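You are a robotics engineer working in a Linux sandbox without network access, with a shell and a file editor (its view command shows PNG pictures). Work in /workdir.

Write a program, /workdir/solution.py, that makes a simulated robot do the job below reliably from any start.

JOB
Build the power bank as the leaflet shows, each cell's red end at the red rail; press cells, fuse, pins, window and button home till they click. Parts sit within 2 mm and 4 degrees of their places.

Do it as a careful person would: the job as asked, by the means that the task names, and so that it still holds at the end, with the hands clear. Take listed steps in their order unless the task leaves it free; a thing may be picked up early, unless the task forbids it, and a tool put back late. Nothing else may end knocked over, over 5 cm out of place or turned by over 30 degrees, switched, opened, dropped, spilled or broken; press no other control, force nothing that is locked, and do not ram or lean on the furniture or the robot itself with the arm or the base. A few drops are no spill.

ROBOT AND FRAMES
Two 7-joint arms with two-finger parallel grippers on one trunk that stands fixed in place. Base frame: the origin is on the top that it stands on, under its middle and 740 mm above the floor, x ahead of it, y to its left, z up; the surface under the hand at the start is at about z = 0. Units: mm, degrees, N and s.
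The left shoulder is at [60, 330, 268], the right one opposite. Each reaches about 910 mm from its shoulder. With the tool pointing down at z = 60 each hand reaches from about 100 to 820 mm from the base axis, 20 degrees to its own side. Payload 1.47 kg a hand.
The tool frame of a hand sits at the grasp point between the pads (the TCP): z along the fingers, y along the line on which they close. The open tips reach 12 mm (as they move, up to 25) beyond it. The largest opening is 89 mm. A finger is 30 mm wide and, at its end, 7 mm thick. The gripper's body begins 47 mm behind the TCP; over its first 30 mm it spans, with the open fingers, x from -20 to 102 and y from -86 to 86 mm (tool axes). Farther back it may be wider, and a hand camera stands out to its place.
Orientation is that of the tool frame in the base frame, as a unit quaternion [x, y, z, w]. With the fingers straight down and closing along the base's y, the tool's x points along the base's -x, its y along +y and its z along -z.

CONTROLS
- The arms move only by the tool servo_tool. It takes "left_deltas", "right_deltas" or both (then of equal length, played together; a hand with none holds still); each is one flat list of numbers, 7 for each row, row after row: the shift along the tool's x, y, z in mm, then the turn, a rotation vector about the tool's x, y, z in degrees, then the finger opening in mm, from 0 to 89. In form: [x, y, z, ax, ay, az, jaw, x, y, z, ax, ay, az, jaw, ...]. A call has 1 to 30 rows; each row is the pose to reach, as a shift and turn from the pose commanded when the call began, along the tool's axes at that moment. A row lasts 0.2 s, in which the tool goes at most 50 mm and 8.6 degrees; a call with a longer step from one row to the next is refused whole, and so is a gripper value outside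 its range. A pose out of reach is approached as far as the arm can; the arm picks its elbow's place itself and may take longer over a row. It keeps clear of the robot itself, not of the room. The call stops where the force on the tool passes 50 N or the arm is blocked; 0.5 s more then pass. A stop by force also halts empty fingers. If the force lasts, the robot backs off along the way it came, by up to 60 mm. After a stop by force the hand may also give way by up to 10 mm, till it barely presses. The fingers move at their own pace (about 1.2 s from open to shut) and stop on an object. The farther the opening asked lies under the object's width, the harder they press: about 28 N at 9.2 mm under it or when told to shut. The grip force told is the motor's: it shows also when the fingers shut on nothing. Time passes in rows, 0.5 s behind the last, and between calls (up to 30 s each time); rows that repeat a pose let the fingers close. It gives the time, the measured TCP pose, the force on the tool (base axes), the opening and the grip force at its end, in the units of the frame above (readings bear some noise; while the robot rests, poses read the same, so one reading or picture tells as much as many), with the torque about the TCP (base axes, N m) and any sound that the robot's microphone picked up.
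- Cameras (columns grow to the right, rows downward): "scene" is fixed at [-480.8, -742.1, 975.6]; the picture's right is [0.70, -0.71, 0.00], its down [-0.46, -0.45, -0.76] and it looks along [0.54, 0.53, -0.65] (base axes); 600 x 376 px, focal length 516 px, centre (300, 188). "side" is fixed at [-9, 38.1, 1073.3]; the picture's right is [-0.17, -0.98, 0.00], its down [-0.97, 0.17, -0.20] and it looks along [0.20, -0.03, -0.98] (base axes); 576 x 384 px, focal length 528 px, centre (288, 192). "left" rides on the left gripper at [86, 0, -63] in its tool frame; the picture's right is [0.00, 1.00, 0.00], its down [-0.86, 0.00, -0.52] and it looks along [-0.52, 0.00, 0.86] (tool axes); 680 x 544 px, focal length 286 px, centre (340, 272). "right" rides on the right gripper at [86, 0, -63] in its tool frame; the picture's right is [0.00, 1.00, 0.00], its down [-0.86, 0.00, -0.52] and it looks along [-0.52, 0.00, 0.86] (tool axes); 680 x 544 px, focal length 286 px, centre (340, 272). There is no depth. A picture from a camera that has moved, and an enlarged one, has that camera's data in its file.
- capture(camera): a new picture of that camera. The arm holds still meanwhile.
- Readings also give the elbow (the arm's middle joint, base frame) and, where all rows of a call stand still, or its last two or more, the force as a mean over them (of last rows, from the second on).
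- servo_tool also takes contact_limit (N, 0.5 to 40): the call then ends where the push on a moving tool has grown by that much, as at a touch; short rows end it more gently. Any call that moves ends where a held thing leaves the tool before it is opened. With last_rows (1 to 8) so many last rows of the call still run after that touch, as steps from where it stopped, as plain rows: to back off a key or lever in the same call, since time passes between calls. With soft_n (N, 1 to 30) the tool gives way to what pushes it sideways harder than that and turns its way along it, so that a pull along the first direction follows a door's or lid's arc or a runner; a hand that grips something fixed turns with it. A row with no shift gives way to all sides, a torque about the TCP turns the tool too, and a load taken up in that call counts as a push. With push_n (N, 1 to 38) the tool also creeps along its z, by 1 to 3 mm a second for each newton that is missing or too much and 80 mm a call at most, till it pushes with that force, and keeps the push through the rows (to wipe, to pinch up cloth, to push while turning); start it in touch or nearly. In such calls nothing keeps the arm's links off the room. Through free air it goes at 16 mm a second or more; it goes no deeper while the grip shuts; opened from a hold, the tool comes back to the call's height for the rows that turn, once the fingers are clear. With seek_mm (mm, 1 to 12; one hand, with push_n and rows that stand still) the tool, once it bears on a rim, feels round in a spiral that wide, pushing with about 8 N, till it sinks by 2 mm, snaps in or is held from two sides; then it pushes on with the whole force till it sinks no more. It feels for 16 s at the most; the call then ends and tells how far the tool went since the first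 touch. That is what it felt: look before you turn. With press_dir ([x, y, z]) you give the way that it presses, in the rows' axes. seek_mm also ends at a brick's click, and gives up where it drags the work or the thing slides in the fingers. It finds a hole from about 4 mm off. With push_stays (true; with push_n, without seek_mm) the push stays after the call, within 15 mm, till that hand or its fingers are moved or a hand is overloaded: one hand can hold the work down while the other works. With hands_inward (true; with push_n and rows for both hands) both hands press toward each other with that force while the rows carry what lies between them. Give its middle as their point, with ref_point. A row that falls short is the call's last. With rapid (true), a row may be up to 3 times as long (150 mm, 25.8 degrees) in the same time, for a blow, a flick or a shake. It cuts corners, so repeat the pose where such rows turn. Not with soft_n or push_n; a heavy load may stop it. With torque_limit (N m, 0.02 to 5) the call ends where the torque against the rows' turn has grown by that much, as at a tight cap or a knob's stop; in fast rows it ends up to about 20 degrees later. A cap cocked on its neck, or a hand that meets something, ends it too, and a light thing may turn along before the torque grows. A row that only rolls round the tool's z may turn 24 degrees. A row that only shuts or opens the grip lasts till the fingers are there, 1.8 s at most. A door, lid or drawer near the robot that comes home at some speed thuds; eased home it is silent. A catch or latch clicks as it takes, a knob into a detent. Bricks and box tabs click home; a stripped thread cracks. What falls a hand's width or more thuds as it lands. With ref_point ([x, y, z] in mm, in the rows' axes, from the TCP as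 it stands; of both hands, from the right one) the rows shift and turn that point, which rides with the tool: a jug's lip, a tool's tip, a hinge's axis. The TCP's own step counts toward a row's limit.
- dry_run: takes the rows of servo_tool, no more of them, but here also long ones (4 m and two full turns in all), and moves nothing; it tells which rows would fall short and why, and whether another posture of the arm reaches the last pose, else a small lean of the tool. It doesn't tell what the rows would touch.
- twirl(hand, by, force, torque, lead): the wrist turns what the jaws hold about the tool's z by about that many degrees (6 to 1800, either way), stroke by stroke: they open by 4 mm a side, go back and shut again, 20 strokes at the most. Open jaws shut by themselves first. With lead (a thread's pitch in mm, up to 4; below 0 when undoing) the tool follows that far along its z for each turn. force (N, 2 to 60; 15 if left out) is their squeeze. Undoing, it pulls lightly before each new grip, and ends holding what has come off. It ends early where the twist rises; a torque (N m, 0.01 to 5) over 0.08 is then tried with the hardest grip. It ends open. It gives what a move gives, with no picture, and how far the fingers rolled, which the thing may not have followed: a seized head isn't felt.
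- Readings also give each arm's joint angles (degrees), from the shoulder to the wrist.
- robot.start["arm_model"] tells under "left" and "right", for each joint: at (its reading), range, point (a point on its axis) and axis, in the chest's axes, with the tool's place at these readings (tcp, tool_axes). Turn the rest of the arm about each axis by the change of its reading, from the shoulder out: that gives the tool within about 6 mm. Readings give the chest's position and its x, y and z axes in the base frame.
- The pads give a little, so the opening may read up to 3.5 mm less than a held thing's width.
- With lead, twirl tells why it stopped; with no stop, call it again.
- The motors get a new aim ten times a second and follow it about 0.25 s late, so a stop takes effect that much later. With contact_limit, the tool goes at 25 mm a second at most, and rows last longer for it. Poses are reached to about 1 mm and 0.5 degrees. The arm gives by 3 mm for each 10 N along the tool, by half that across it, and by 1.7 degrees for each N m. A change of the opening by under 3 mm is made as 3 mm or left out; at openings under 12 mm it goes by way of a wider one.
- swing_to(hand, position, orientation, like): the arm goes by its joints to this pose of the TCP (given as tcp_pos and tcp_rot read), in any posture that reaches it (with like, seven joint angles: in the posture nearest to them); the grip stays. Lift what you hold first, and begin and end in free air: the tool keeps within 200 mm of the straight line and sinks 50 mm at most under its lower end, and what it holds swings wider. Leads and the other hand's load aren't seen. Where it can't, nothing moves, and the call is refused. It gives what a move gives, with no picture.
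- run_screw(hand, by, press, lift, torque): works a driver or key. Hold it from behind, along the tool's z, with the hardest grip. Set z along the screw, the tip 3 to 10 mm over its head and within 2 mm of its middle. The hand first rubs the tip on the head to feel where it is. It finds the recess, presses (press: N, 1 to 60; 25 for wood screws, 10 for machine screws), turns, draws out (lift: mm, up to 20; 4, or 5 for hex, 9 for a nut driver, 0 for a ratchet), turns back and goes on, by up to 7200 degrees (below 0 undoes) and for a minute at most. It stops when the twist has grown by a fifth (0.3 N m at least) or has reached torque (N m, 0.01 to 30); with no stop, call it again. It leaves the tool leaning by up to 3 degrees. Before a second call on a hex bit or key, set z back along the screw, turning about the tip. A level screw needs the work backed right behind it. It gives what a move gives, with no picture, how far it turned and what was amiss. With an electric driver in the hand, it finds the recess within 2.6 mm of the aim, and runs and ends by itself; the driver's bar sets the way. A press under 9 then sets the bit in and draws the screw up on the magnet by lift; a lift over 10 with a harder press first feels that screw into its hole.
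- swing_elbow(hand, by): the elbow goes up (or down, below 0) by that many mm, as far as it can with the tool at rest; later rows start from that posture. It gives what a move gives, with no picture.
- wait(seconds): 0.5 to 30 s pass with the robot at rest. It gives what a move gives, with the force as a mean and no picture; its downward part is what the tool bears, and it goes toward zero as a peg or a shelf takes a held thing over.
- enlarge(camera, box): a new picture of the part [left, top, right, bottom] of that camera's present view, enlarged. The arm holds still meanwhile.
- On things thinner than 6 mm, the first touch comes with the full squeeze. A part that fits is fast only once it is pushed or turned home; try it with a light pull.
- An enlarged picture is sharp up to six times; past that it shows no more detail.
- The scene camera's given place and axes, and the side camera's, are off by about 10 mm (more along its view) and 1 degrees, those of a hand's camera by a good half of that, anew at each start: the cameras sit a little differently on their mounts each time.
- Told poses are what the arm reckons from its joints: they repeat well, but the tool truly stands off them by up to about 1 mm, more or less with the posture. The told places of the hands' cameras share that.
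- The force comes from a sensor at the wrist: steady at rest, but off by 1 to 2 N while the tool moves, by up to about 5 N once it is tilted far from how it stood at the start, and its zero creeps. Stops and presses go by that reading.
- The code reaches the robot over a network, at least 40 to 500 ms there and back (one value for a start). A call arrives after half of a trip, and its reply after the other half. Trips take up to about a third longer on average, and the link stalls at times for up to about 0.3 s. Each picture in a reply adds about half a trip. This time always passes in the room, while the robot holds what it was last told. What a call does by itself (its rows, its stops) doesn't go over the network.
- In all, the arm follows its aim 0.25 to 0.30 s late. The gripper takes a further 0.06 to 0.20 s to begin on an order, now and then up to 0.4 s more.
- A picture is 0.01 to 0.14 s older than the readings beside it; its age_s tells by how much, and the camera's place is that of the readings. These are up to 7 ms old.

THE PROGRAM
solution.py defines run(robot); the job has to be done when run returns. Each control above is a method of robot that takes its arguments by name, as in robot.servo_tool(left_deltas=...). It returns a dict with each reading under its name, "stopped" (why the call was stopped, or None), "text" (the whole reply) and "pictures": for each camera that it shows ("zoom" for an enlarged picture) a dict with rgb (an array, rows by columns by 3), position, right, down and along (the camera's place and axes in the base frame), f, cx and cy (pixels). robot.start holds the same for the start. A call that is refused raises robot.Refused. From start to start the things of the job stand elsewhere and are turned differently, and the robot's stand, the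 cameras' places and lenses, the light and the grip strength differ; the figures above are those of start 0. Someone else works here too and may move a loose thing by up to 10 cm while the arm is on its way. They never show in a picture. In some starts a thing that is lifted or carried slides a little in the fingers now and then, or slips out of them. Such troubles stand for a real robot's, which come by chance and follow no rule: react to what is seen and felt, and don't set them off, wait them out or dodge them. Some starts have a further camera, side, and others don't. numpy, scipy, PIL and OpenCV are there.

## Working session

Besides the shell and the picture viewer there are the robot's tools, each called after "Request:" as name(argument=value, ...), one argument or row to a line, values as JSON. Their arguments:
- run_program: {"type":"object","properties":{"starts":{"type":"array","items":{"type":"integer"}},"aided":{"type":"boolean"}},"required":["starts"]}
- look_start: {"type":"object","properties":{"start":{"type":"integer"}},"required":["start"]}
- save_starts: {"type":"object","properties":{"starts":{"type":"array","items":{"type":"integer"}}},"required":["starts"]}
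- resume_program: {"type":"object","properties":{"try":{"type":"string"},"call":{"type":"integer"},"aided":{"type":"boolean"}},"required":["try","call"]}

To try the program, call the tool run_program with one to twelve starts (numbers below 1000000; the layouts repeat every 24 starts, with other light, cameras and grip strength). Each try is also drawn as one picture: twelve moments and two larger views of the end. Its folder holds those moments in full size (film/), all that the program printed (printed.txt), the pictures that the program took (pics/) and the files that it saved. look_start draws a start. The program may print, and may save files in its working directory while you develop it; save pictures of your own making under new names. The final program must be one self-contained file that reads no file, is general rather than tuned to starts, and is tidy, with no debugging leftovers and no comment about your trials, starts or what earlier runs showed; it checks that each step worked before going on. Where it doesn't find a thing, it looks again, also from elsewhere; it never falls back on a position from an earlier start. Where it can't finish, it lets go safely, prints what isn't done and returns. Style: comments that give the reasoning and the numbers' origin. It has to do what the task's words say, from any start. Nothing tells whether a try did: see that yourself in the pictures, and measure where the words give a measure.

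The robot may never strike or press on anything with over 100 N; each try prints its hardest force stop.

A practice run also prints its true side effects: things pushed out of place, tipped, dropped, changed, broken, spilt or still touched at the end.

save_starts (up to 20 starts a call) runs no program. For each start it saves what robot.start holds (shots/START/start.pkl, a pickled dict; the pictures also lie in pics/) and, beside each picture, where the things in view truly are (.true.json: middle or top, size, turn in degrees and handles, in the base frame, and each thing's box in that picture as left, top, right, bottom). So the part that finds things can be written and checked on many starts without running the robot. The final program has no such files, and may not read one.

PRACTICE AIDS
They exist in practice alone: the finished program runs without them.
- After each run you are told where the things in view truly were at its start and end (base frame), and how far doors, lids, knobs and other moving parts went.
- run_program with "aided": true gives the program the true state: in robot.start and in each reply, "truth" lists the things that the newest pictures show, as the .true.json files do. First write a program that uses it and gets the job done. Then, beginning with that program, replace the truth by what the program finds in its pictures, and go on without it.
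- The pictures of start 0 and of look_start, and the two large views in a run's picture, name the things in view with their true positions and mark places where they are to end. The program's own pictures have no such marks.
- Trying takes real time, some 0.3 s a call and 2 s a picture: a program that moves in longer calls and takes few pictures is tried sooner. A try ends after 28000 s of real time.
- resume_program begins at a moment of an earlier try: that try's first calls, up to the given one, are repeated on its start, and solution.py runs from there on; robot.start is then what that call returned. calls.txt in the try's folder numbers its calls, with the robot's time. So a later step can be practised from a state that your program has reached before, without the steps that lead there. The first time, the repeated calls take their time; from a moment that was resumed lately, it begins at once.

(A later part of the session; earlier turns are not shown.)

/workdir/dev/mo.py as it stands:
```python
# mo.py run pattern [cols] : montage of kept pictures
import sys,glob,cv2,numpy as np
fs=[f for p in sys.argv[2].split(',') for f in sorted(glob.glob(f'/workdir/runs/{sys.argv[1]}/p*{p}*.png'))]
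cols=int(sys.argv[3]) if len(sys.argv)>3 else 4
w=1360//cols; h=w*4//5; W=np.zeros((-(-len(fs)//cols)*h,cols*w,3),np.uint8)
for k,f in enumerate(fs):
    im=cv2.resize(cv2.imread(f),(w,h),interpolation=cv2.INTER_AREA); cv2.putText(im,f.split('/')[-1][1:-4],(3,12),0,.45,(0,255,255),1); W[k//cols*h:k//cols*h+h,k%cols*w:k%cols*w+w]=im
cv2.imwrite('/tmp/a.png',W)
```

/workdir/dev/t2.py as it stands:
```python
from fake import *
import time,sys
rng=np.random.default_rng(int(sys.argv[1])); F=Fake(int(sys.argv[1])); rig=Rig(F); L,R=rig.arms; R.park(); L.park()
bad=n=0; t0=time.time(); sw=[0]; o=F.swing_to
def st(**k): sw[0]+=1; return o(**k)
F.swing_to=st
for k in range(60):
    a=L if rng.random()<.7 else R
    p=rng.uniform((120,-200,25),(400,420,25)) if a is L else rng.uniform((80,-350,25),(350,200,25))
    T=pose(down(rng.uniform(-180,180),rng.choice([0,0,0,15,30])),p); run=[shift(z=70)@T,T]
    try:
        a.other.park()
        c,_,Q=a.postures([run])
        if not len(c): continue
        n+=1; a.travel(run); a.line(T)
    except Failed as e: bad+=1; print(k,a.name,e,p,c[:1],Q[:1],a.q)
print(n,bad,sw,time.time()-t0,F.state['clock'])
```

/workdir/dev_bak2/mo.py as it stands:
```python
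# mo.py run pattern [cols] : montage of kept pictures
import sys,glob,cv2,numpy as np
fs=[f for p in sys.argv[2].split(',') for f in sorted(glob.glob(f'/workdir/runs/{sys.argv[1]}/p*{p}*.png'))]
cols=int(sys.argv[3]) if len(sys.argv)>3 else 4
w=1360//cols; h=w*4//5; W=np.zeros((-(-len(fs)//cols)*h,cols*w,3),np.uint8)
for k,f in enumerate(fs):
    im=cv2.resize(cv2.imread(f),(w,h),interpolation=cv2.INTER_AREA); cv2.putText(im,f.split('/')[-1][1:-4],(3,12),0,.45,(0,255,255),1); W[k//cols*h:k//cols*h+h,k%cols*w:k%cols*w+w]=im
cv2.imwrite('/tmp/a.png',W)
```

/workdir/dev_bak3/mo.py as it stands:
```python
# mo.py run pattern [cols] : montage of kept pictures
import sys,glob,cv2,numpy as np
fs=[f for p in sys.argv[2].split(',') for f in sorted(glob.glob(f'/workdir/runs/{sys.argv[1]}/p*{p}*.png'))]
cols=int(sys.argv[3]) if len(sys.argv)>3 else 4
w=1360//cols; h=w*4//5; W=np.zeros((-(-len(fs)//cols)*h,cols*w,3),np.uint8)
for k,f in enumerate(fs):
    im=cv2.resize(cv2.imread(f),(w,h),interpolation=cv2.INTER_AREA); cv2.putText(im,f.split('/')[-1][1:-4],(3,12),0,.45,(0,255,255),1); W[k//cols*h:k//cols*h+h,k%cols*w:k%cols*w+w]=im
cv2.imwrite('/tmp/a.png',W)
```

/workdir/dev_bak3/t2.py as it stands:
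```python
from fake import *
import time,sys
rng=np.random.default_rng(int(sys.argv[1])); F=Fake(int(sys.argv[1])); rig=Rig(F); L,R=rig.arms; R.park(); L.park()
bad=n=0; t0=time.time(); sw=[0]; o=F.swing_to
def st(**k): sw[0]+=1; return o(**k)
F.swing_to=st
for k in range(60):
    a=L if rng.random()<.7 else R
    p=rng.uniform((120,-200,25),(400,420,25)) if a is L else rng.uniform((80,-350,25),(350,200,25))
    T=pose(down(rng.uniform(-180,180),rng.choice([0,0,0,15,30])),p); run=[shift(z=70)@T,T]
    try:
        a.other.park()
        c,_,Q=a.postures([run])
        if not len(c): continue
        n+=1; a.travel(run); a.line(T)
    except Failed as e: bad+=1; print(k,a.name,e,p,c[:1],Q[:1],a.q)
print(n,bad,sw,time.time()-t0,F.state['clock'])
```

View /tmp/a.png

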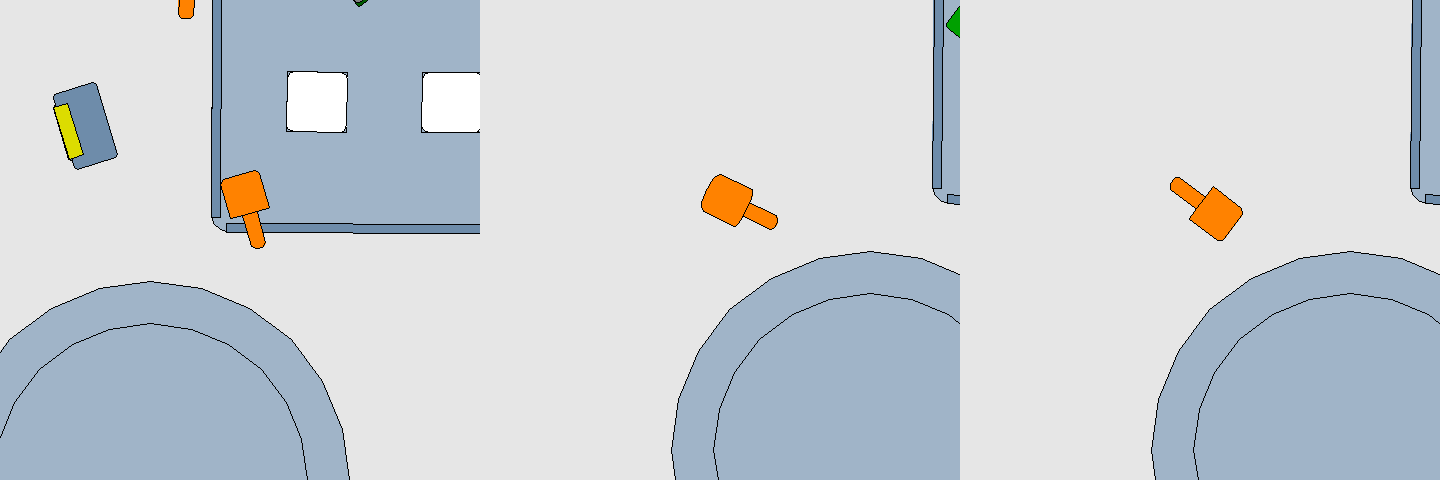

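```bash
cd /workdir; cat dev/scene.py dev/shapes.py; cat /tmp/t2.py
```

```text
# scene(n): a Job on the fake robot with layout n's found things
import sys,os; sys.path.insert(0,'/workdir/dev')
from fake import *
def scene(n):
    d=f'/tmp/dry/s{n}'; os.makedirs(d,exist_ok=True); os.chdir(d)
    g={}; exec(compile(open('/workdir/solution.py').read(),'/workdir/solution.py','exec'),g)
    s=g['Job'](Fake(n)); s.leaflet=pickle.load(open(f'/workdir/dev/found/leaf{n}.pkl','rb'))
    for t,(name,T) in zip(s.things,pickle.load(open(f'/workdir/dev/found/{n}.pkl','rb'))):
        low=apply(T,t.points)[:,2].min(); t.put(T)
        if 'tray' in name or name=='case': t.put(t.levelled(T,0)); continue
        on=np.isfinite(g['depth_to']([(x.solids,x.T) for x in s.trays],t.place+100*EZ,-EZ[None])[0])
        lv=min([l for l in t.levels if (l>0)==on] or t.levels,key=lambda l:abs(l-low))
        if name=='pad': lv=11
        F=t.levelled(T,lv)
        if angle_between(F,T)>(8 if name in('pin','button') else 12): F=shift(z=max(0,-low))@T
        t.put(F)
    for h in s.rig.arms: h.park()
    return g,s
def resumed(path,n):
    ck=pickle.load(open(path,'rb')); d=f'/tmp/dry/s{n}'; os.makedirs(d,exist_ok=True); os.chdir(d)
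    g={}; exec(compile(open('/workdir/solution.py').read(),'/workdir/solution.py','exec'),g)
    s=g['Job'](Fake(n)); s.leaflet,s.leaflet_score=ck['leaflet']
    for h in s.rig.arms: h.mount,h.told_mount=ck['hands'][h.name]['mount'],ck['hands'][h.name]['told_mount']
    for name,x in ck['seats']: s.seat(next(t for t in s.things if t.name==name),x)
    rest=list(s.things)
    for name,T in ck['things']: t=next(t for t in rest if t.name==name); rest.remove(t); t.put(T)
    for h in s.rig.arms: h.park()
    return g,s
#IMPORTS
from arm import *
#END

# The things' shapes in mm, measured in close pictures. Each frame is the case's once the part is at its place: x towards
# the fuse holder, y towards the red rail, z up.
SIDES = (-1, 1)
BAYS = -72.05 + 22.2 * np.arange(6)
CORNERS = [(96.5 * a, 28.0 * b) for a in SIDES for b in SIDES]


def mark(x, y, z, colour, weight=1.0):
    """A patch or an opening in a level face."""
    return box(x, y, (z, z + 0.04), colour, weight=weight)


def hole(radius, at, z, colour='edge', weight=1.0):
    return rod(radius, (z, z + 0.04), colour, at=at, weight=weight)


CASE = ([box((-86, 86), (-41, 41), (0, 3)), box((-84.6, 51.5), (33.2, 37.6), (3, 18), 'red', bevel=0.5),
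         box((-84.6, 51.5), (-37.6, -33.2), (3, 18), bevel=0.5), box((81.4, 84.6), (-36, 36), (3, 14), bevel=0.5),
         box((52, 54.2), (-35.5, 35.8), (3, 9)), box((55, 81), (2.7, 13.3), (3, 10.9)),
         box((55, 81), (2.7, 13.3), (10.9, 11), 'white', corner=1), mark((60.5, 75.5), (7.07, 8.93), 11, 'edge')]
        + [box((54.2, 81.4), y, (3, 9)) for y in ((-35.5, -33.5), (-0.2, 1.8), (13.9, 15.9), (33.8, 35.8))]
        + [box((86 * a, 104 * a), (-41, 41), (0, 12), 'grey', bevel=0.3, corner=3) for a in SIDES]
        + [box((-86, 86), (38 * a, 41 * a), (0, 12), 'grey', bevel=0.3, weight=0.3) for a in SIDES]
        + [hole(2.87, at, 12, 'black') for at in CORNERS]
        + [box((x - 1.5, x + 1.5), (-33.2, 33.2), (3, 12), bevel=0.4) for x in np.r_[BAYS - 11.1, BAYS[-1] + 11.1]]
        + [box((x - 1.4, x + 1.4), (y - 1.4, y + 1.4), (12, 25)) for x in (-83.15, 50.05) for y in (-27.9, -12.1, 12.1, 27.9)]
        + [mark((x - a, x + a), (y - b, y + b), 3, 'white') for x in BAYS
           for y, a, b in ((21.85, 5.93, 1.33), (21.85, 1.33, 5.93), (-18.5, 3.28, 1.55))])
LID = ([box((-87.9, 87.9), (-41, 41), (0, 18), 'grey', bevel=0.5, corner=3),
        box((-47.6, 7.6), (-6.5, 6.5), (17, 27.3), 'edge', bevel=0.8, corner=1.5),
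        mark((60, 75.9), (-25.75, -9.8), 18, 'edge', 2), hole(3.2, (67.9, 18.05), 18, weight=2)]
       + [box((84 * a, 104 * a), (-41, 41), (0, 3.5), 'grey', bevel=0.3, corner=3) for a in SIDES]
       + [hole(3.3, at, 3.5) for at in CORNERS])
BOARD = ([box((-13, 13), (-16, 16), (0, 8.9), 'pcb', bevel=0.3), box((-9, 9), (-8, 6), (8, 15), 'black', bevel=0.2),
          box((-12, -4), (8, 15.8), (8, 15.1), 'grey', bevel=0.7)]
         + [box((0.75 * a, 12.2 * a), (-15.9, -8.1), (8, 15), 'metal', bevel=0.15) for a in SIDES])
TORCH = [box((-13, 13), (-8, 7), (0, 15), 'edge', bevel=0.9), box((-9.5, 9.5), (6, 8), (2, 14.8), 'edge', bevel=0.6, weight=0.5),
         box((-9, 9), (3, 7.8), (14.7, 15.05), 'yellow', weight=2)]
FUSE = ([box((-9.4, 9.4), (-2.6, 2.6), (0, 12.15), 'yellow', bevel=0.55)]
        + [box((2.1 * a, 7.1 * a), (-0.3, 0.3), (-6.35, 0.5), 'edge', weight=1.5) for a in SIDES])
CELL = [rod(9, (-32.2, 22.2), 'green', (0.7, 0)), rod(9, (22.2, 32.2), 'red', (0, 0.7), weight=1.5)]
PAD = [box((-67, 67), (-6, 6), (0, 4.9)), box((-66.8, 66.8), (-5.8, 5.8), (4.9, 5), 'white', longest=30)]    # its flanks lie in the shade
PIN = [rod(6.8, (0, 13.05), 'orange', (0, 1.3)), rod(2.5, (-12, 1), 'orange', (1, 0), weight=1.5)]
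WINDOW = [box((-11.9, 11.9), (-11.9, 11.9), (0, 6.3), 'metal', bevel=0.7), mark((-8.9, 8.9), (-8.9, 8.9), 6.5, 'glass', 2),
          box((-7.6, 7.6), (-7.6, 7.6), (-3, 0.5))]
BUTTON = [rod(7.4, (0, 7.9), 'red', (0, 1)), rod(2.95, (-5, 1), 'red', (1.1, 0), weight=1.5), hole(6.4, (0, 0), 7.9, weight=0.5)]


def tray(a, b):
    """A tray with these half sides: its floor is 4 mm high, its rim 9."""
    return ([box((-a, a), (-b, b), (0, 4), corner=6)]
            + [box((s * (a - 3), s * a), (5 - b, b - 5), (0, 9), 'edge', weight=0.3) for s in SIDES]
            + [box((5 - a, a - 5), (s * (b - 3), s * b), (0, 9), 'edge', weight=0.3) for s in SIDES])


def stand(x, y, a, b, top):
    """A white stand on a tray; only its top is bright enough to go by."""
    return [box((x - a, x + a), (y - b, y + b), (4, top - 0.1)), box((x - a, x + a), (y - b, y + b), (top - 0.1, top), 'white', corner=min(a, b) / 4)]


PARTS_TRAY = tray(115, 125) + sum([stand(-71.5, -45 + 45 * k, 10, 10, 16) for k in range(4)]
                                  + [stand(-71.5, -90, 13, 13, 9), stand(-19.5, -90, 12, 12, 9), stand(-19.5, -35, 12, 12, 12)]
                                  + [stand(55.5 + 22 * a, -89 + 36 * k + 9 * b, 4, 1.5, 9) for k in range(6) for a in SIDES for b in SIDES], [])
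LID_TRAY = tray(113, 112) + sum([stand(x, 40 * a, 12, 3, 11) for x in (-75, -30) for a in SIDES], [])
ARM_FEET = [([rod(66, (0, 14)), rod(52, (0, 90))], shift(*foot)) for foot in FEET] + [([rod(60, (0, 90))], np.eye(4))]    # and the mast's
WALL = [([box((0, 600), (SIDE_WALL_Y - 16, 600), (0, 600))], np.eye(4))]           # with the margin that the arms keep


def slope(z, front, depth, colour=None):
    """A piece of the leaflet, which is 420 mm wide and leans back from its foot at x = 0."""
    return Solid([(front + LEAFLET_LEAN * h + d, y, h) for h in z for d in (0, depth) for y in (-210, 210)], colour)


LEAFLET_FOOT = [slope((0, 60), 0, 1, 'white'), slope((50, 90), -2, 1)]           # the second hides the first one's upper edge
LEAFLET = [slope((0, 160), -3, 30)]                                  # its place is known to about 3 mm


def tongue(half, y, z, corner):
    """A black plate whose two corners at the far end are rounded."""
    rim = [(half - corner + corner * np.cos(a), z[1] - corner + corner * np.sin(a)) for a in np.linspace(0, np.pi / 2, 4)]
    return Solid(np.array([(s * x, v, w) for x, w in [*rim, (half, z[0])] for s in SIDES for v in y]), 'black')


@functools.lru_cache(None)
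def fingers(gap):
    """The fingers at this opening, in the tool frame: pad, plate, rib and the linkage behind them."""
    tip, half = tip_reach(gap), gap / 2 + 0.15
    return [solid for a in SIDES for solid in (
        tongue(14.7, (a * half, a * (half + 3)), (tip - 37.5, tip - 1.2), 2.9),
        tongue(16, (a * (half + 2), a * (half + 6.9)), (tip - 39.8, tip), 3.8),
        tongue(7.8, (a * (half + 6), a * (half + 13.9)), (tip - 45, tip - 7.9), 5.5),
        box((-17, 19), (a * (half + 2), a * (half + 24)), (tip - 75, tip - 37)))]
import sys,time; sys.path.insert(0,'/workdir/dev')
from scene import *
for run,k,n,at in (('036_start48',13,0,(136,198,0)),('036_start48',13,0,(140,375,0)),('036_start54',13,6,(142,379,0)),('036_start54',13,6,(160,230,0)),('036_start51',15,3,(150,297,0))):
    g,s=resumed(f'/workdir/runs/{run}/ck{k}.pkl',n); p=min((t for t in s.things if t.name=='pin' and t.local is not None),key=lambda t:np.linalg.norm(t.place-at))
    p.put(p.levelled(p.T,s.level_at(p.place)))
    print(run,p.place,p.T[:3,2].round(2))
    s.homeward=s.endings(p,g['all_grasps'](p),s.rig.arms); print('  plans',[(round(x.cost),x.hand.name,round(x.width,1)) for x in s.plans(p,g['all_grasps'](p),50)[:5]])
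    t=time.time(); R=g['rough_grasps'](p,s.random); picks=g['pickings'](p,R,s.obstacles(p)); print('  rough',len(R),len(picks),[(round(x.cost),x.hand.name,round(x.width,1),x.tool[:3,2].round(1).tolist(),x.local[:3,3].round().tolist()) for x in s.plans(p,R,50)[:4]],round(time.time()-t,1))
```

```bash
cd /workdir; awk '/^==== 8/,0' runs/037_start27/log.txt | grep -E "^inspect|^grasp|^closed|^fallen|SABO|drag" | cut -c1-200 | head -12; ls runs/037_start27 | grep -E "^p(09[5-9]|10[0-4]).*png" | tr '\n' ' '; echo; awk '/^==== 9/,0' runs/037_start30/log.txt | grep -E "^inspect|^grasp|^closed|^fallen|SABO|^drag|^hover|^hold|^put|^set |^gone|FAILED|^plan|^proceed" | cut -c1-200 | head -50;  ls runs/037_start30 | grep -E "pad.png" | head -40| tr '\n' ' '
```

```text
inspect cell 0.95 [313.31  93.73  13.97] [312.76  94.17  14.01] up [ 0.03  1.   -0.  ]
grasp left 65.0 [ 0.  0. 19.] [ 0. -1.  0.] 
closed #534 832.0 left [312.8, 93.9, 33.8] F [0.5, 0.0, 0.2] gap 65.3 26.6 
SABOTAGE cell 2.0 [177.83 -94.14  83.68]
fallen cell [177.75 -94.27  15.  ] [(0.85, [181.0, -101.0, 20.0], np.True_), (0.83, [181.0, -101.0, 20.0], np.True_), (0.81, [181.0, -101.0, 20.0], np.True_), (0.79, [181.0, -101.0, 20.0], np.True_)] 
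inspect cell 0.92 [ 180.89 -100.98   20.19] [ 180.3  -100.99   20.69] up [ 0.39  0.89 -0.23]
inspect cell 0.83 [ 180.3  -100.99   20.69] [ 180.55 -100.61   20.58] up [ 0.38  0.9  -0.22]
inspect cell 0.88 [ 180.55 -100.61   20.58] [ 180.4  -100.78   19.91] up [-0.08  0.97 -0.23]
inspect cell 0.89 [ 180.4  -100.78   19.91] [ 180.3  -101.04   20.15] up [ 0.02  0.97 -0.22]
inspect cell 0.93 [ 180.3  -101.04   20.15] [ 180.63 -100.84   20.6 ] up [-0.07  0.97 -0.22]
inspect cell 0.89 [ 180.63 -100.84   20.6 ] [ 181.31 -100.86   20.73] up [ 0.04  0.98 -0.22]
grasp left 65.0 [-15.5   0.   24.7] [0. 1. 0.] 
p095_l_look_cell.png p096_l_look_cell.png p097_l_pick_cell.png p098_l_set_cell.png p099_l_hunt_cell.png p100_l_hunt_cell.png p101_l_look_cell.png p102_l_look_cell.png p103_r_sur.png p104_l_sur.png 
inspect pad 0.94 [ 183.09 -311.26   13.12] [ 183.41 -312.08   13.16] up [0. 0. 1.]
plan [(56.8, 'right', 12.0, 10), (59.3, 'left', 12.0, 2), (60.8, 'right', 12.0, 2), (71.9, 'left', 12.0, 10), (75.6, 'right', 12.0, 10)] picks 6 {'left': 28, 'right': 25}
grasp right 12.0 [-4.77  0.   34.01] [ 0.71  0.   -0.71] 
hover pad 0.95 [-0.29  0.13  0.37 -0.02 -0.   -0.03] lean 45.0 p152
closed #854 1661.3 right [183.7, -291.2, 38.8] F [0.5, -0.1, -0.3] gap 11.6 3.2 
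proceed install 16.4
hold pad 0.87 [-0.12  0.21 -0.17] or 0.87 [-0.68 -0.24  1.36] gap 11.6 p153
SABOTAGE pad 0.15 [243.58 -96.3   81.21]
fallen pad [243.82 -96.43  15.  ] [(0.85, [313.0, -44.0, -5.0], np.True_), (0.85, [313.0, -78.0, -5.0], np.True_), (0.85, [313.0, -70.0, -5.0], np.True_), (0.85, [313.0, -41.0, -5.0], np.True_)] p154
inspect pad 0.74 [312.92 -44.15  -5.07] [313.26 -43.07  -3.81] up [ 0.    0.92 -0.4 ]
drag pad left top 192 [313.26 -43.07  -3.81] [10.39  6.    0.  ] [ 0.  0. -1.] [ 0.5  -0.87  0.  ]
hover pad 0.68 [-0.03 -0.02  0.    0.   -0.    0.04] lean 0.0 p158
dragged #884 1732.2 left [327.4, -47.2, 24.5] F [-0.6, -1.9, 2.8] gap 0.0 17.7 
inspect pad 0.79 [323.35 -37.67  -3.81] [316.56 -42.68   5.65] up [0. 1. 0.]
drag pad left top 176 [316.56 -42.68   5.65] [-10.39  -6.     0.  ] [ 0.  0. -1.] [0.87 0.5  0.  ]
hover pad 0.92 [-0.35  0.08  0.03  0.   -0.   -0.  ] lean 0.0 p161
dragged #900 1787.8 left [296.6, -54.1, 32.4] F [0.2, -0.5, -0.4] gap 0.0 18.1 
inspect pad 0.93 [ 228.28 -312.04   13.13] [ 228.32 -312.09   13.1 ] up [0. 0. 1.]
plan [(18.7, 'left', 12.0, 10), (19.7, 'left', 12.0, 10), (22.7, 'left', 12.0, 2), (23.1, 'left', 12.0, 10), (23.3, 'left', 12.0, 10)] picks 12 {'left': 28, 'right': 25}
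grasp left 12.0 [11.15  0.   24.13] [-0.26 -0.   -0.97] 
hover pad 0.92 [-0.19 -0.19  0.41 -0.03 -0.   -0.19] lean 15.0 p164
closed #922 1834.3 left [227.7, -317.0, 37.4] F [-0.3, -0.6, 1.1] gap 11.2 4.7 
proceed install 5.5
hold pad 0.81 [ 0.1   0.23 -0.17] or 0.82 [ 0.63  1.68 -1.58] gap 11.2 p165
hold pad 0.87 [-0.19  0.32 -0.2 ] or 0.91 [-0.95  1.86 -0.94] gap 11.2 p166
set pad nudge (0, 0) drop 1.5 over [-1.45  0.09  7.58]
hold pad 0.84 [ 0.    0.09 -0.56] or 0.89 [-0.74  1.63 -1.31] gap 11.2 p167
set pad nudge (0, 0) drop 1.5 over [-0.19 -0.49  7.26]
hold pad 0.89 [-0.2   0.36 -0.2 ] or 0.9 [-0.77  1.53 -0.77] gap 11.2 p168
set pad nudge (0.7, 0) drop 1.5 over [0.78 0.12 6.76]
hold pad 0.89 [-0.2   0.34 -0.19] or 0.9 [-0.64  1.24 -0.62] gap 11.2 p169
set pad nudge (-0.7, 0) drop 1.5 over [-0.51 -0.32  6.49]
hold pad 0.88 [-0.14  0.31 -0.12] or 0.88 [-0.55  1.14 -0.52] gap 11.2 p170
set pad nudge (0, 0.7) drop 1.5 over [-0.41  0.67  6.14]
hold pad 0.89 [-0.13  0.27 -0.16] or 0.89 [-0.4   0.82 -0.43] gap 11.2 p171
set pad nudge (0, -0.7) drop 1.5 over [-0.16 -0.93  5.66]
hold pad 0.83 [ 0.06 -0.13 -0.75] or 0.86 [ 6.67 -5.16 -0.7 ] gap 11.6 p172
set pad nudge (1.2, 0) drop 1.5 over [1.   0.23 5.07]
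hold pad 0.9 [ 0.12 -0.25 -0.92] or 0.89 [ 0.4  -0.85 -0.63] gap 11.6 p173
set pad nudge (-1.2, 0) drop 1.5 over [-1.46  0.19  5.04]
FAILED the pad does not go in 967
put down pad 40 [(37, [363.0, 5.0, 29.0]), (37, [363.0, 5.0, 29.0]), (40, [325.0, 393.0, 29.0])]
gone pad [306.08 -48.6    5.69]
fallen pad [360.86  -0.38   6.37] [(0.78, [366.0, 3.0, 5.0], np.True_), (0.75, [371.0, 11.0, 5.0], np.True_), (0.67, [361.0, -1.0, 8.0], np.True_), (0.66, [361.0, -1.0, 8.0], np.True_)] p178
inspect pad 0.78 [360.86  -0.38   6.37] [366.06   2.74   5.1 ] up [ 0.    1.   -0.07]
drag pad left top 181 [366.06   2.74   5.1 ] [-30.   -51.96   0.  ] [ 0.  0. -1.] [0.5  0.87 0.  ]
hover pad 0.62 [ 0.31 -0.15  0.    0.    0.   -0.03] lean 0.0 p180
dragged #1016 2005.9 left [331.9, -58.2, 34.0] F [1.0, 0.4, 3.7] gap 0.0 17.5 
fallen pad [336.44 -49.37   5.11] [(0.8, [311.0, -11.0, -6.0], np.True_), (0.79, [313.0, -10.0, -4.0], np.True_), (0.77, [311.0, -19.0, -6.0], np.True_), (0.74, [314.0, -9.0, -1.0], np.True_)] p181
inspect pad 0.8 [336.44 -49.37   5.11] [311.37 -11.04  -5.55] up [-0.    1.    0.05]
p150_r_look_pad.png p151_r_look_pad.png p152_r_pick_pad.png p153_r_set_pad.png p154_l_hunt_pad.png p155_l_hunt_pad.png p156_l_look_pad.png p157_l_look_pad.png p158_l_drag_pad.png p159_l_look_pad.png p160_l_look_pad.png p161_l_drag_pad.png p162_r_look_pad.png p163_r_look_pad.png p164_l_pick_pad.png p165_l_set_pad.png p166_l_set_pad.png p167_l_set_pad.png p168_l_set_pad.png p169_l_set_pad.png p170_l_set_pad.png p171_l_set_pad.png p172_l_set_pad.png p173_l_set_pad.png p178_l_look_pad.png p179_l_look_pad.png p180_l_drag_pad.png p181_l_look_pad.png p182_l_look_pad.png p187_l_look_pad.png p192_l_look_pad.png p193_l_look_pad.png p198_l_look_pad.png p203_l_hunt_pad.png p204_l_look_pad.png p209_l_look_pad.png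 p214_l_look_pad.png p223_l_hunt_pad.png p224_l_look_pad.png p229_l_hunt_pad.png 
```

```bash
cd /workdir; python3 dev/mo.py 037_start27 099_l,100_l,101_l 3; cp /tmp/a.png /tmp/b.png; python3 dev/mo.py 037_start30 154_l,155_l,156_l,158_l,165_l,166_l 3; python3 -c "
import cv2,numpy as np
cv2.imwrite('/tmp/a.png',np.vstack([cv2.imread('/tmp/b.png'),cv2.imread('/tmp/a.png')]))"; cat dev/find.py
```

```text
#IMPORTS
from eye import *
#END

UP, DOWN = (0, 0, 1), (0, 0, -1)
FLANKS = [(1, 0, 0), (-1, 0, 0), (0, 1, 0), (0, -1, 0)]


def resting(up):
    """The orientation of a thing that turns this side of it up."""
    return frame(EX if abs(unit(up)[0]) < 0.9 else EY, up)[:3, :3].T


class Thing:
    """A thing on the table or in a hand. It is found by cues: a colour, the least and most length and the least
    width of its patch, and that patch's middle on the thing. ups: the sides that it may turn up. period: the turn about
    its z axis after which it looks the same; 0 if it is round. levels: how high its lowest point may lie."""

    def __init__(self, name, solids, cues, ups=(UP,), period=360, levels=(0, 4)):
        self.name, self.solids, self.cues, self.ups, self.period, self.levels = name, solids, cues, ups, period, levels
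        self.points = np.vstack([s.points for s in solids])
        self.middle = (self.points.min(axis=0) + self.points.max(axis=0)) / 2
        self.radius = np.linalg.norm(self.points - self.middle, axis=1).max()
        self.skin = np.vstack([np.linspace(*ends, int(np.linalg.norm(ends[1] - ends[0]) / 3) + 2) for s in solids for ends in s.ends])
        self.big = self.radius > 100
        self.hand = self.local = None
        self.last = None                                            # where it was when it was lost
        self.tries = self.misses = 0                                # how often it was its turn, and how often a grasp failed
        self.clicked = False

    @property
    def T(self):
        return self.local if self.hand is None else self.hand.T @ self.local

    @property
    def place(self):
        return apply(self.T, self.middle)

    def put(self, T, hand=None):
        """Note its pose, and the hand that holds it."""
        self.hand, self.local = hand, T if hand is None else inv(hand.T) @ T

    def lose(self):
        self.last = self.place + (self.hand.overrun if self.hand else 0)
        self.hand = self.local = None

    def leeway(self, height=0.7):
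        return stiffness((10, 10, height), (0.1, 0.1, 10) if self.big else (4, 4, 10) if self.radius > 25 else 12)

    def levelled(self, T, level):
        """The pose nearest to T in which it rests squarely on a level face at that height."""
        up, k = T[2, :3], np.abs(T[2, :3]).argmax()
        side = np.eye(3)[k] * np.sign(up[k]) if self.period or k == 2 else unit(up * (1, 1, 0))
        flat = pose(T[:3, :3] @ Rotation.align_vectors([up], [side])[0].as_matrix(), apply(T, self.middle)) @ shift(*-self.middle)
        return shift(z=level - apply(flat, self.points)[:, 2].min()) @ flat

    def judge(self, T, pics, prior, known, reaches=(3, 2, 1.2, 0.8, 0.5)):
        """The pose near T that close pictures show, as (merit, pose). The merit counts sharp edges and right colours alike."""
        T, share = fit(self.solids, T, pics, prior, reaches, known)
        return (share + agreement(pics, self.solids, T, blur=0.6, screens=known)[0]) / 2, T

    def locate(self, pics, spot, point, known, radius, angle=None):
        """Its best pose with that spot of it within radius of the point, as (agreement, pose). angle: that of its sides."""
        found = []
        for up in self.ups:
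            period = (self.period or 1) if up in (UP, DOWN) else 360
            yaws = np.arange(0, period, min(20, 280 / self.radius))
            if angle is not None:
                yaws = [angle + a + d for a in range(0, period, 90) for d in (-2, 0, 2)]
            poses = [pose(turn(EZ, yaw) @ resting(up), point) @ shift(*-np.asarray(spot, float)) for yaw in yaws]
            poses = [shift(z=-apply(T, self.points)[:, 2].min()) @ T for T in poses]
            found += match(self.solids, poses, pics, lattice(radius, max(1.5, radius / 6), self.levels), max(1.6, radius / 8))[:1]
        best = max(score for score, _ in found)
        poses = [fit(self.solids, T, pics, self.leeway(), screens=known)[0] for score, T in found if score > max(0.15, 0.7 * best)]
        return max([(agreement(pics, self.solids, T, blur=0.6, screens=known)[0], T) for T in poses] or [(0, None)], key=lambda f: f[0])

    def perches(self, pics, place, reach, known, step):
        """The spots within reach of this place at which the middle of its body may lie after a fall: a little above the
        table or what stands on it, and where every picture shows one of its colours."""
        sky, ground = np.r_[place[:2], 5000], place * (1, 1, 0) + lattice(reach, step)
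        below = 5000 * (1 - np.minimum(depth_to(known, sky, ground - sky), 1))
        side, body = int(np.sqrt(len(below))), np.sort(self.solids[0].high - self.solids[0].low) / 2
        beside = cv2.dilate(below.reshape(side, side), np.ones((2 * int(0.7 * self.radius / step) + 1,) * 2)).ravel()
        spots = ground[:, None] + (below[:, None] + np.arange(body[0] - step * (0.5 + 3 * self.big), 30, step))[..., None] * EZ
        fits = spots[..., 2] < np.minimum(beside, below + 15)[:, None] + min(body[2], body[0] + 8) + step
        tints = {s.colour for s in self.solids if s.colour in COLOURS} | ({'white'} if self.name == 'torch' else set())
        for pic in pics:
            fits &= np.max([sample(pic.like(tint), pic.project(spots)) for tint in tints], axis=0) > 0.3
        return spots[fits][np.argsort(np.linalg.norm((spots[fits] - place)[:, :2], axis=1))[:6000]]

    def tumbled(self, pics, place, reach, known, random):
        """Rough poses at which these close pictures may show it if it lies on any side, askew, or on top of other things."""
        step, body = np.clip(self.radius / 9, 2, 4), self.solids[0].middle
        spots = self.perches(pics, place, reach, known, step)
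        if not len(spots):
            return []
        middle, found = np.median(spots, axis=0), []
        turns = [Rotation.from_rotvec(askew * random.normal(0, min(0.3, 7 / self.radius), 3)).as_matrix() @ turn(EZ, yaw) @ resting(up)
                 for up in {*self.ups, UP, DOWN, *FLANKS} for yaw in np.arange(0, 360, min(20, 400 / self.radius)) for askew in (0, 1)]
        poses = [pose(R, middle) @ shift(*-body) for R in turns if np.ptp(self.points @ R[2]) < 50]        # long things don't stand
        scores = np.array([agreement(pics, self.solids, T, spots - middle, 0.8 * step).astype(np.float32) for T in poses])
        for _ in range(6):                                          # look-alikes may lie near, so several places get their turn
            near = np.linalg.norm(spots - spots[scores.max(axis=0).argmax()], axis=1) < 4 * step
            for k in np.argsort(-scores[:, near].max(axis=1))[:4]:
                T = shift(*spots[near][scores[k, near].argmax()] - middle) @ poses[k]
                for size in (step, step, step / 2, step / 2):
                    pivot, angle = shift(*apply(T, body)), min(5, 90 / self.radius) * size
                    nearby = [pivot @ spin(axis, a) @ inv(pivot) @ T for axis in np.eye(3) for a in (-angle, angle)]
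                    T = match(self.solids, [T, *nearby], pics, size * lattice(1, 0.5, (-1, 0, 1)), 0.8 * size)[0][1]
                found.append(T)
            scores[:, near] = 0
        return found

    def candidates(self, pics, known):
        """Poses at which the pictures may show this thing, as (agreement, pose)."""
        found = []
        for colour, shortest, longest, thin, spot in self.cues:
            alike = [(solids, T) for solids, T in known if solids not in (LID_TRAY, PARTS_TRAY) and any(s.colour == colour for s in solids)]
            height, tried = np.mean(self.levels) + (spot[2] if self.big else 7), []
            for middle, length, angle in patches(pics, colour, height, alike, thin):
                if shortest < length < longest and all(np.linalg.norm(middle - p) > 6 for p in tried):
                    tried.append(middle)
                    long = self.radius > 50
                    found.append(self.locate(best_views(pics, middle), spot, middle, known, 15 if long else 7.5, angle if long else None))
        return found


def best_views(pics, point, n=3):
    """The pictures that show this point, the steepest first."""
    showing = [pic for pic in pics if pic.inside(pic.project(point)) and np.isinf(depth_to(pic.screens, pic.eye, np.array([point - pic.eye]))[0])]
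    return sorted(showing or pics, key=lambda pic: -unit(pic.eye - point)[2])[:n]


def all_things():
    """The things, in the order in which they are looked for: what is found explains its patches away."""
    rolling = [UP, (0, 1, 0.35), (0, 1, 0), (0, 1, -0.35), DOWN]
    return ([Thing('case', CASE, [('red', 70, 160, 1, (-16.5, 35.4, 18)), ('grey', 170, 250, 21, (0, 0, 12))], levels=(0,)),
             Thing('parts tray', PARTS_TRAY, [('blue', 200, 300, 3, (0, 0, 4))], levels=(0,)),
             Thing('lid tray', LID_TRAY, [('blue', 200, 300, 3, (0, 0, 4))], levels=(0,)),
             Thing('lid', LID, [('grey', 150, 240, 21, (0, 0, 18))])]
            + [Thing('pad', PAD, [('white', 100, 160, 7, (0, 0, 5))], period=180, levels=(0, 4, 11)) for _ in range(2)]
            + [Thing('cell', CELL, [('red', 10, 45, 3, (0, 0, 27))], [(0, 1, -0.17), (0, 1, 0), (0, 1, 0.17)], 0, (0, 5)) for _ in range(6)]
            + [Thing('pin', PIN, [('orange', 8, 45, 5, (0, 0, 6))], rolling, 0) for _ in range(4)]
            + [Thing('button', BUTTON, [('red', 8, 30, 5, (0, 0, 4))], rolling, 0),
               Thing('torch', TORCH, [('yellow', 8, 30, 1, (0, 6.5, 14))]),
               Thing('fuse', FUSE, [('yellow', 8, 35, 3, (0, 0, 6))], [UP, (0, 1, 0), DOWN, (1, 0, 0)], 180, (0, 4, 5.6)),
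               Thing('board', BOARD, [('black', 8, 50, 5, (0, 0, 13)), ('pcb', 15, 50, 1, (0, 3, 8))]),
               Thing('window', WINDOW, [('black', 10, 35, 7, (0, 0, 6)), ('glass', 10, 35, 7, (0, 0, 6))], period=90, levels=(0, 4, 6))])


GOOD = 0.6                                                          # the merit of a part that is plainly at the pose tried
SURE = 0.4                                                          # things agree by 0.5 to 0.9, look-alikes by less
SPOTS = (('right', (260, -300)), ('left', (240, -20)), ('left', (260, 170)), ('left', (250, 340)))     # these cover the table


class Bench:
    """The robot, and what it knows of the things on the table."""

    def __init__(self, robot):
        self.rig = Rig(robot, Hand)
        self.things = all_things()
        self.case, *self.trays, self.lid = self.things[:4]
        self.leaflet, self.leaflet_score = shift(420, -90), 0.0
        self.doubts = []                                            # (name, place) where a closer look has not borne a find out
        self.random = np.random.default_rng(2)

    def known(self, *but):
        return [(thing.solids, thing.T) for thing in self.things if thing.local is not None and thing not in but]

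    def over_case(self, points, margin=0.0):
        """Whether any of these points is over the case."""
        return self.case.local is not None and (np.abs(apply(inv(self.case.T), points)[..., :2]) < np.add((104, 41), margin)).all(axis=-1).any()

    def covered(self):
        """Whether the lid, though not fitted, has fallen on the case or may have."""
        lid = self.lid
        if lid.local is None:
            return lid.last is not None and self.over_case(lid.last, 60)
        return lid in self.things and self.over_case(apply(lid.T, lid.skin), -3)

    def level_at(self, point):
        """The height of the table or the tray's floor under this point."""
        floors = [(tray.solids[0], apply(inv(tray.T), point)) for tray in self.trays if tray.local is not None]
        return max([floor.high[2] for floor, at in floors if (np.abs(at[:2]) < floor.high[:2]).all()], default=0)

    def overlook(self, hand, spot, stray=0.0):
        """A panorama of the table round this spot, from a viewpoint that strays by about so many mm."""
        point = np.array([*(spot + self.random.normal(0, stray, 2)), 0])
        yaws = self.random.permutation(12)[:4 if stray else 12] * 30
        hand.go_to_any([hand.facing(point, 270, yaw, tilt, 0.1) for yaw in yaws for tilt in (15, 25)])
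        return hand.panorama()

    def calibrate(self):
        """Find each camera's place on its hand, by its own fingers and by the case seen from all round."""
        hands = self.rig.right, self.rig.left
        for hand in hands:
            hand.find_fingers()
        for stray in (0, 30, 60, 60):
            self.search([self.overlook(hands[0], (220, -80), stray)], [self.case])
            if self.case.T is not None:
                break
        else:
            raise Failed('the case is nowhere to be seen')
        for hand in hands:
            pics = []
            for yaw in range(0, 360, 90):
                with contextlib.suppress(NoWay):
                    hand.go_to_any([hand.facing(self.case.T[:3, 3], 190, yaw + d, tilt) for d in (-30, 0, 30) for tilt in (-10, 0, 10)])
                    pics.append(hand.picture(apply(self.case.T, self.case.points * 1.1)))
            self.case.put(hand.calibrate(self.case.T, pics))

    def possible(self, thing, T):
        """Whether a thing can be there: not inside another, and not in the leaflet, which shows pictures of them all."""
        place = apply(T, thing.middle)
        x, y, _ = apply(inv(self.leaflet), place)
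        if x > 0 and abs(y) < 210 + 0.3 * x:
            return False
        if thing.big:
            return thing not in self.trays or all(t.local is None or np.linalg.norm(place - t.place) > 60 for t in self.trays)
        return gaps(apply(T, [[thing.solids[0].middle]]), self.known(thing, *self.trays) + ARM_FEET, 5).min() > 0.8

    def doubted(self, thing, T):
        """How often a thing of this kind was sought in vain at that pose."""
        return sum(name == thing.name and np.linalg.norm(apply(T, thing.middle) - place) < 12 for name, place in self.doubts)

    def find_leaflet(self, pics):
        """Place the leaflet by its white lower edge. It stands across the back of the table, turned by up to 6 degrees."""
        poses = [shift(420, -90) @ spin(EZ, a) for a in np.arange(-7, 7.1, 0.5)]
        shifts = np.array([(x, y, 0) for x in np.arange(-30, 31, 1.5) for y in range(-135, 136, 3)])
        score, T = match(LEAFLET_FOOT, poses, pics, shifts, 1.5)[0]
        print('leaflet', round(score, 2), T[:2, 3])  #DEV
        if score > self.leaflet_score:
            self.leaflet, self.leaflet_score = T, score

    def search(self, pics, things, wanted=None):
        """Look in the pictures for those of these things that are lost; harder for those of the wanted name."""
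        for name in dict.fromkeys(thing.name for thing in things if thing.local is None):
            lost = [thing for thing in things if thing.name == name and thing.local is None]
            found = [(score, T) for score, T in lost[0].candidates(pics, self.known()) if T is not None]
            for score, T in sorted(((score - 0.12 * self.doubted(lost[0], T), T) for score, T in found), key=lambda f: -f[0]):
                if lost and score > SURE * (0.7 if lost[0] in self.trays or name == wanted else 1) and self.possible(lost[0], T):
                    print('found', name, round(score, 2), apply(T, lost[0].middle))  #DEV
                    lost.pop().put(T)
                    continue
                print('  not', name, round(score, 2), T is not None and T[:3, 3]) if score > 0.3 else 0  #DEV

    def survey(self, stray=0.0, wanted=None):
        """Look over the whole table: forget what is no longer at its place, and find what is lost."""
        TAG[0] = 'sur'  #DEV
        pics = []
        for name, spot in SPOTS:
            for hand in sorted(self.rig.arms, key=lambda hand: hand.name != name):
                with contextlib.suppress(NoWay):
                    pics.append(self.overlook(hand, spot, stray))
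                    break
        if self.leaflet_score < SURE:
            self.find_leaflet(pics)
        for thing in self.things:
            if thing.local is not None and not (thing is self.case and self.covered()):
                views = best_views(pics, thing.place)
                T = fit(thing.solids, thing.T, views, thing.leeway(), screens=self.known(thing))[0]
                if agreement(views, thing.solids, T, blur=0.6, screens=self.known(thing))[0] < 0.75 * SURE:
                    print('gone', thing.name, thing.place)  #DEV
                    thing.lose()
        self.search(pics, self.things, wanted)

    def close_ups(self, place, reach):
        """Two close pictures of what lies within reach of this place, from sides at least 30 degrees apart."""
        hands, pics = sorted(self.rig.arms, key=lambda hand: hand.chain.side * (-170 - place[1])), []
        for hand, ranges in [(hand, ranges) for hand in hands for ranges in ((130, 160), (200, 250))]:
            views = [hand.facing(place, far + reach, yaw, tilt, 0.1) for yaw in range(0, 360, 30)
                     for far, tilt in ((ranges[0], 0), (ranges[0], 25), (ranges[1], 45), (ranges[1], -15))]
            with contextlib.suppress(NoWay):
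                while len(pics) < 2:
                    hand.go_to_any([T for T in views if all(unit((T @ hand.mount)[:3, 3] - place) @ unit(pic.eye - place) < 0.86 for pic in pics)])
                    pics.append(hand.picture(around(place[None], reach)))
        if not pics:
            raise NoWay('no camera gets there')
        return pics

    def loosely(self, part, T, pics):
        """The part's pose near T in these close pictures, free in height and tilt, as (merit, pose). It loses merit where
        it would sink into something or hang in the air."""
        known = self.known(part)
        merit, T = part.judge(T, pics, part.leeway(2), known)
        skin = apply(T, part.skin)
        off = abs(min(skin[:, 2].min(), gaps(skin[None], known, 6).min()))
        return merit - 0.1 * (len(pics) < 2) - np.clip(0.04 * (off - 1), 0, 0.12), T

    def fallen(self, part, pics, place, reach):
        """The best pose, as (merit, pose), of a part that may lie anyhow within reach of this place."""
        dump(self, part, pics, place, reach)  #DEV
        found = [self.loosely(part, T, pics) for T in part.tumbled(pics, place, reach, self.known(part), self.random)]
        print('fallen', part.name, place, [(round(float(m), 2), apply(T, part.middle).round().tolist(), self.possible(part, T)) for m, T in sorted(found, key=lambda f: -f[0])[:4]], pics[0].name[:4])  #DEV
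        return max([f for f in found if self.possible(part, f[1])] + [(0, None)], key=lambda f: f[0])

    def settle(self, part, starts, pics):
        """The part's best pose in these close pictures, from these rough ones, as (merit, pose). Pictures tell the height
        and the tilt far less well than the rest, so a pose in which it rests flat on a known level has a head start."""
        known, found = self.known(part), [self.loosely(part, T, pics) for T in starts]
        free = max(found, key=lambda f: f[0])[1]
        on_tray = self.level_at(apply(free, part.middle)) > 0
        for level in [level for level in part.levels if (level > 0) == on_tray]:
            poses = [part.levelled(T, level) for T in (free, starts[0])]
            for T in (*poses, match(part.solids, poses, pics, lattice(5, 1), 1.2, known)[0][1]):
                merit, T = part.judge(T, pics, stiffness((5, 5, 0.15), (0.05, 0.05, 5)), known)
                found.append((merit + 0.05, T))
        print('settle', part.name, len(pics), [round(f[0], 2) for f in found])  #DEV
        return max(found, key=lambda f: f[0])

    def refit(self, part, pics, place, reach):
        """Set right the other things that these close pictures of a place show."""
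        for thing in self.things:
            if thing is self.case and self.covered():
                continue
            if thing is not part and thing.local is not None and np.linalg.norm(thing.place - place) < reach + thing.radius:
                T, share = fit(thing.solids, thing.T, pics, stiffness((2, 2, 0.5), (0.05, 0.05, 0.5) if thing.big else 5), screens=self.known(thing))
                if share > 0.3:
                    thing.put(T)

    def inspect(self, part):
        """Look at a part closely, and set it and its neighbours right."""
        TAG[0] = 'look_' + part.name  #DEV
        place, reach = part.place, max(part.radius + 10, 42)
        pics = self.close_ups(place, reach)
        anew = None if part.radius > 50 else part.locate(pics, part.middle, place, self.known(part), 9)[1]
        merit, T = self.settle(part, [T for T in (part.T, anew) if T is not None], pics)
        if merit < GOOD + 0.1 and part is not self.case:
            merit, T = max((merit, T), self.fallen(part, pics, place, 25), key=lambda f: f[0])
        print('inspect', part.name, round(merit, 2), place, apply(T, part.middle), 'up', T[2, :3])  #DEV
        if merit < (SURE if self.doubted(part, part.T) else GOOD):
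            self.doubts.append((part.name, place))
            part.lose()
            raise Failed(f'the {part.name} is not where it was')
        part.put(T)
        self.refit(part, pics, place, reach)

    def hunt(self, part, place, reach=70):
        """Look closely for a lost part round this place; whether it is there."""
        TAG[0] = 'hunt_' + part.name  #DEV
        place = np.r_[place[:2], 15]
        pics = self.close_ups(place, reach + 0.7 * part.radius)
        self.refit(part, pics, place, reach)
        merit, T = self.fallen(part, pics, place, reach)
        if T is not None and merit - 0.12 * self.doubted(part, T) > SURE + 0.1:
            part.put(T)
        return part.local is not None
```

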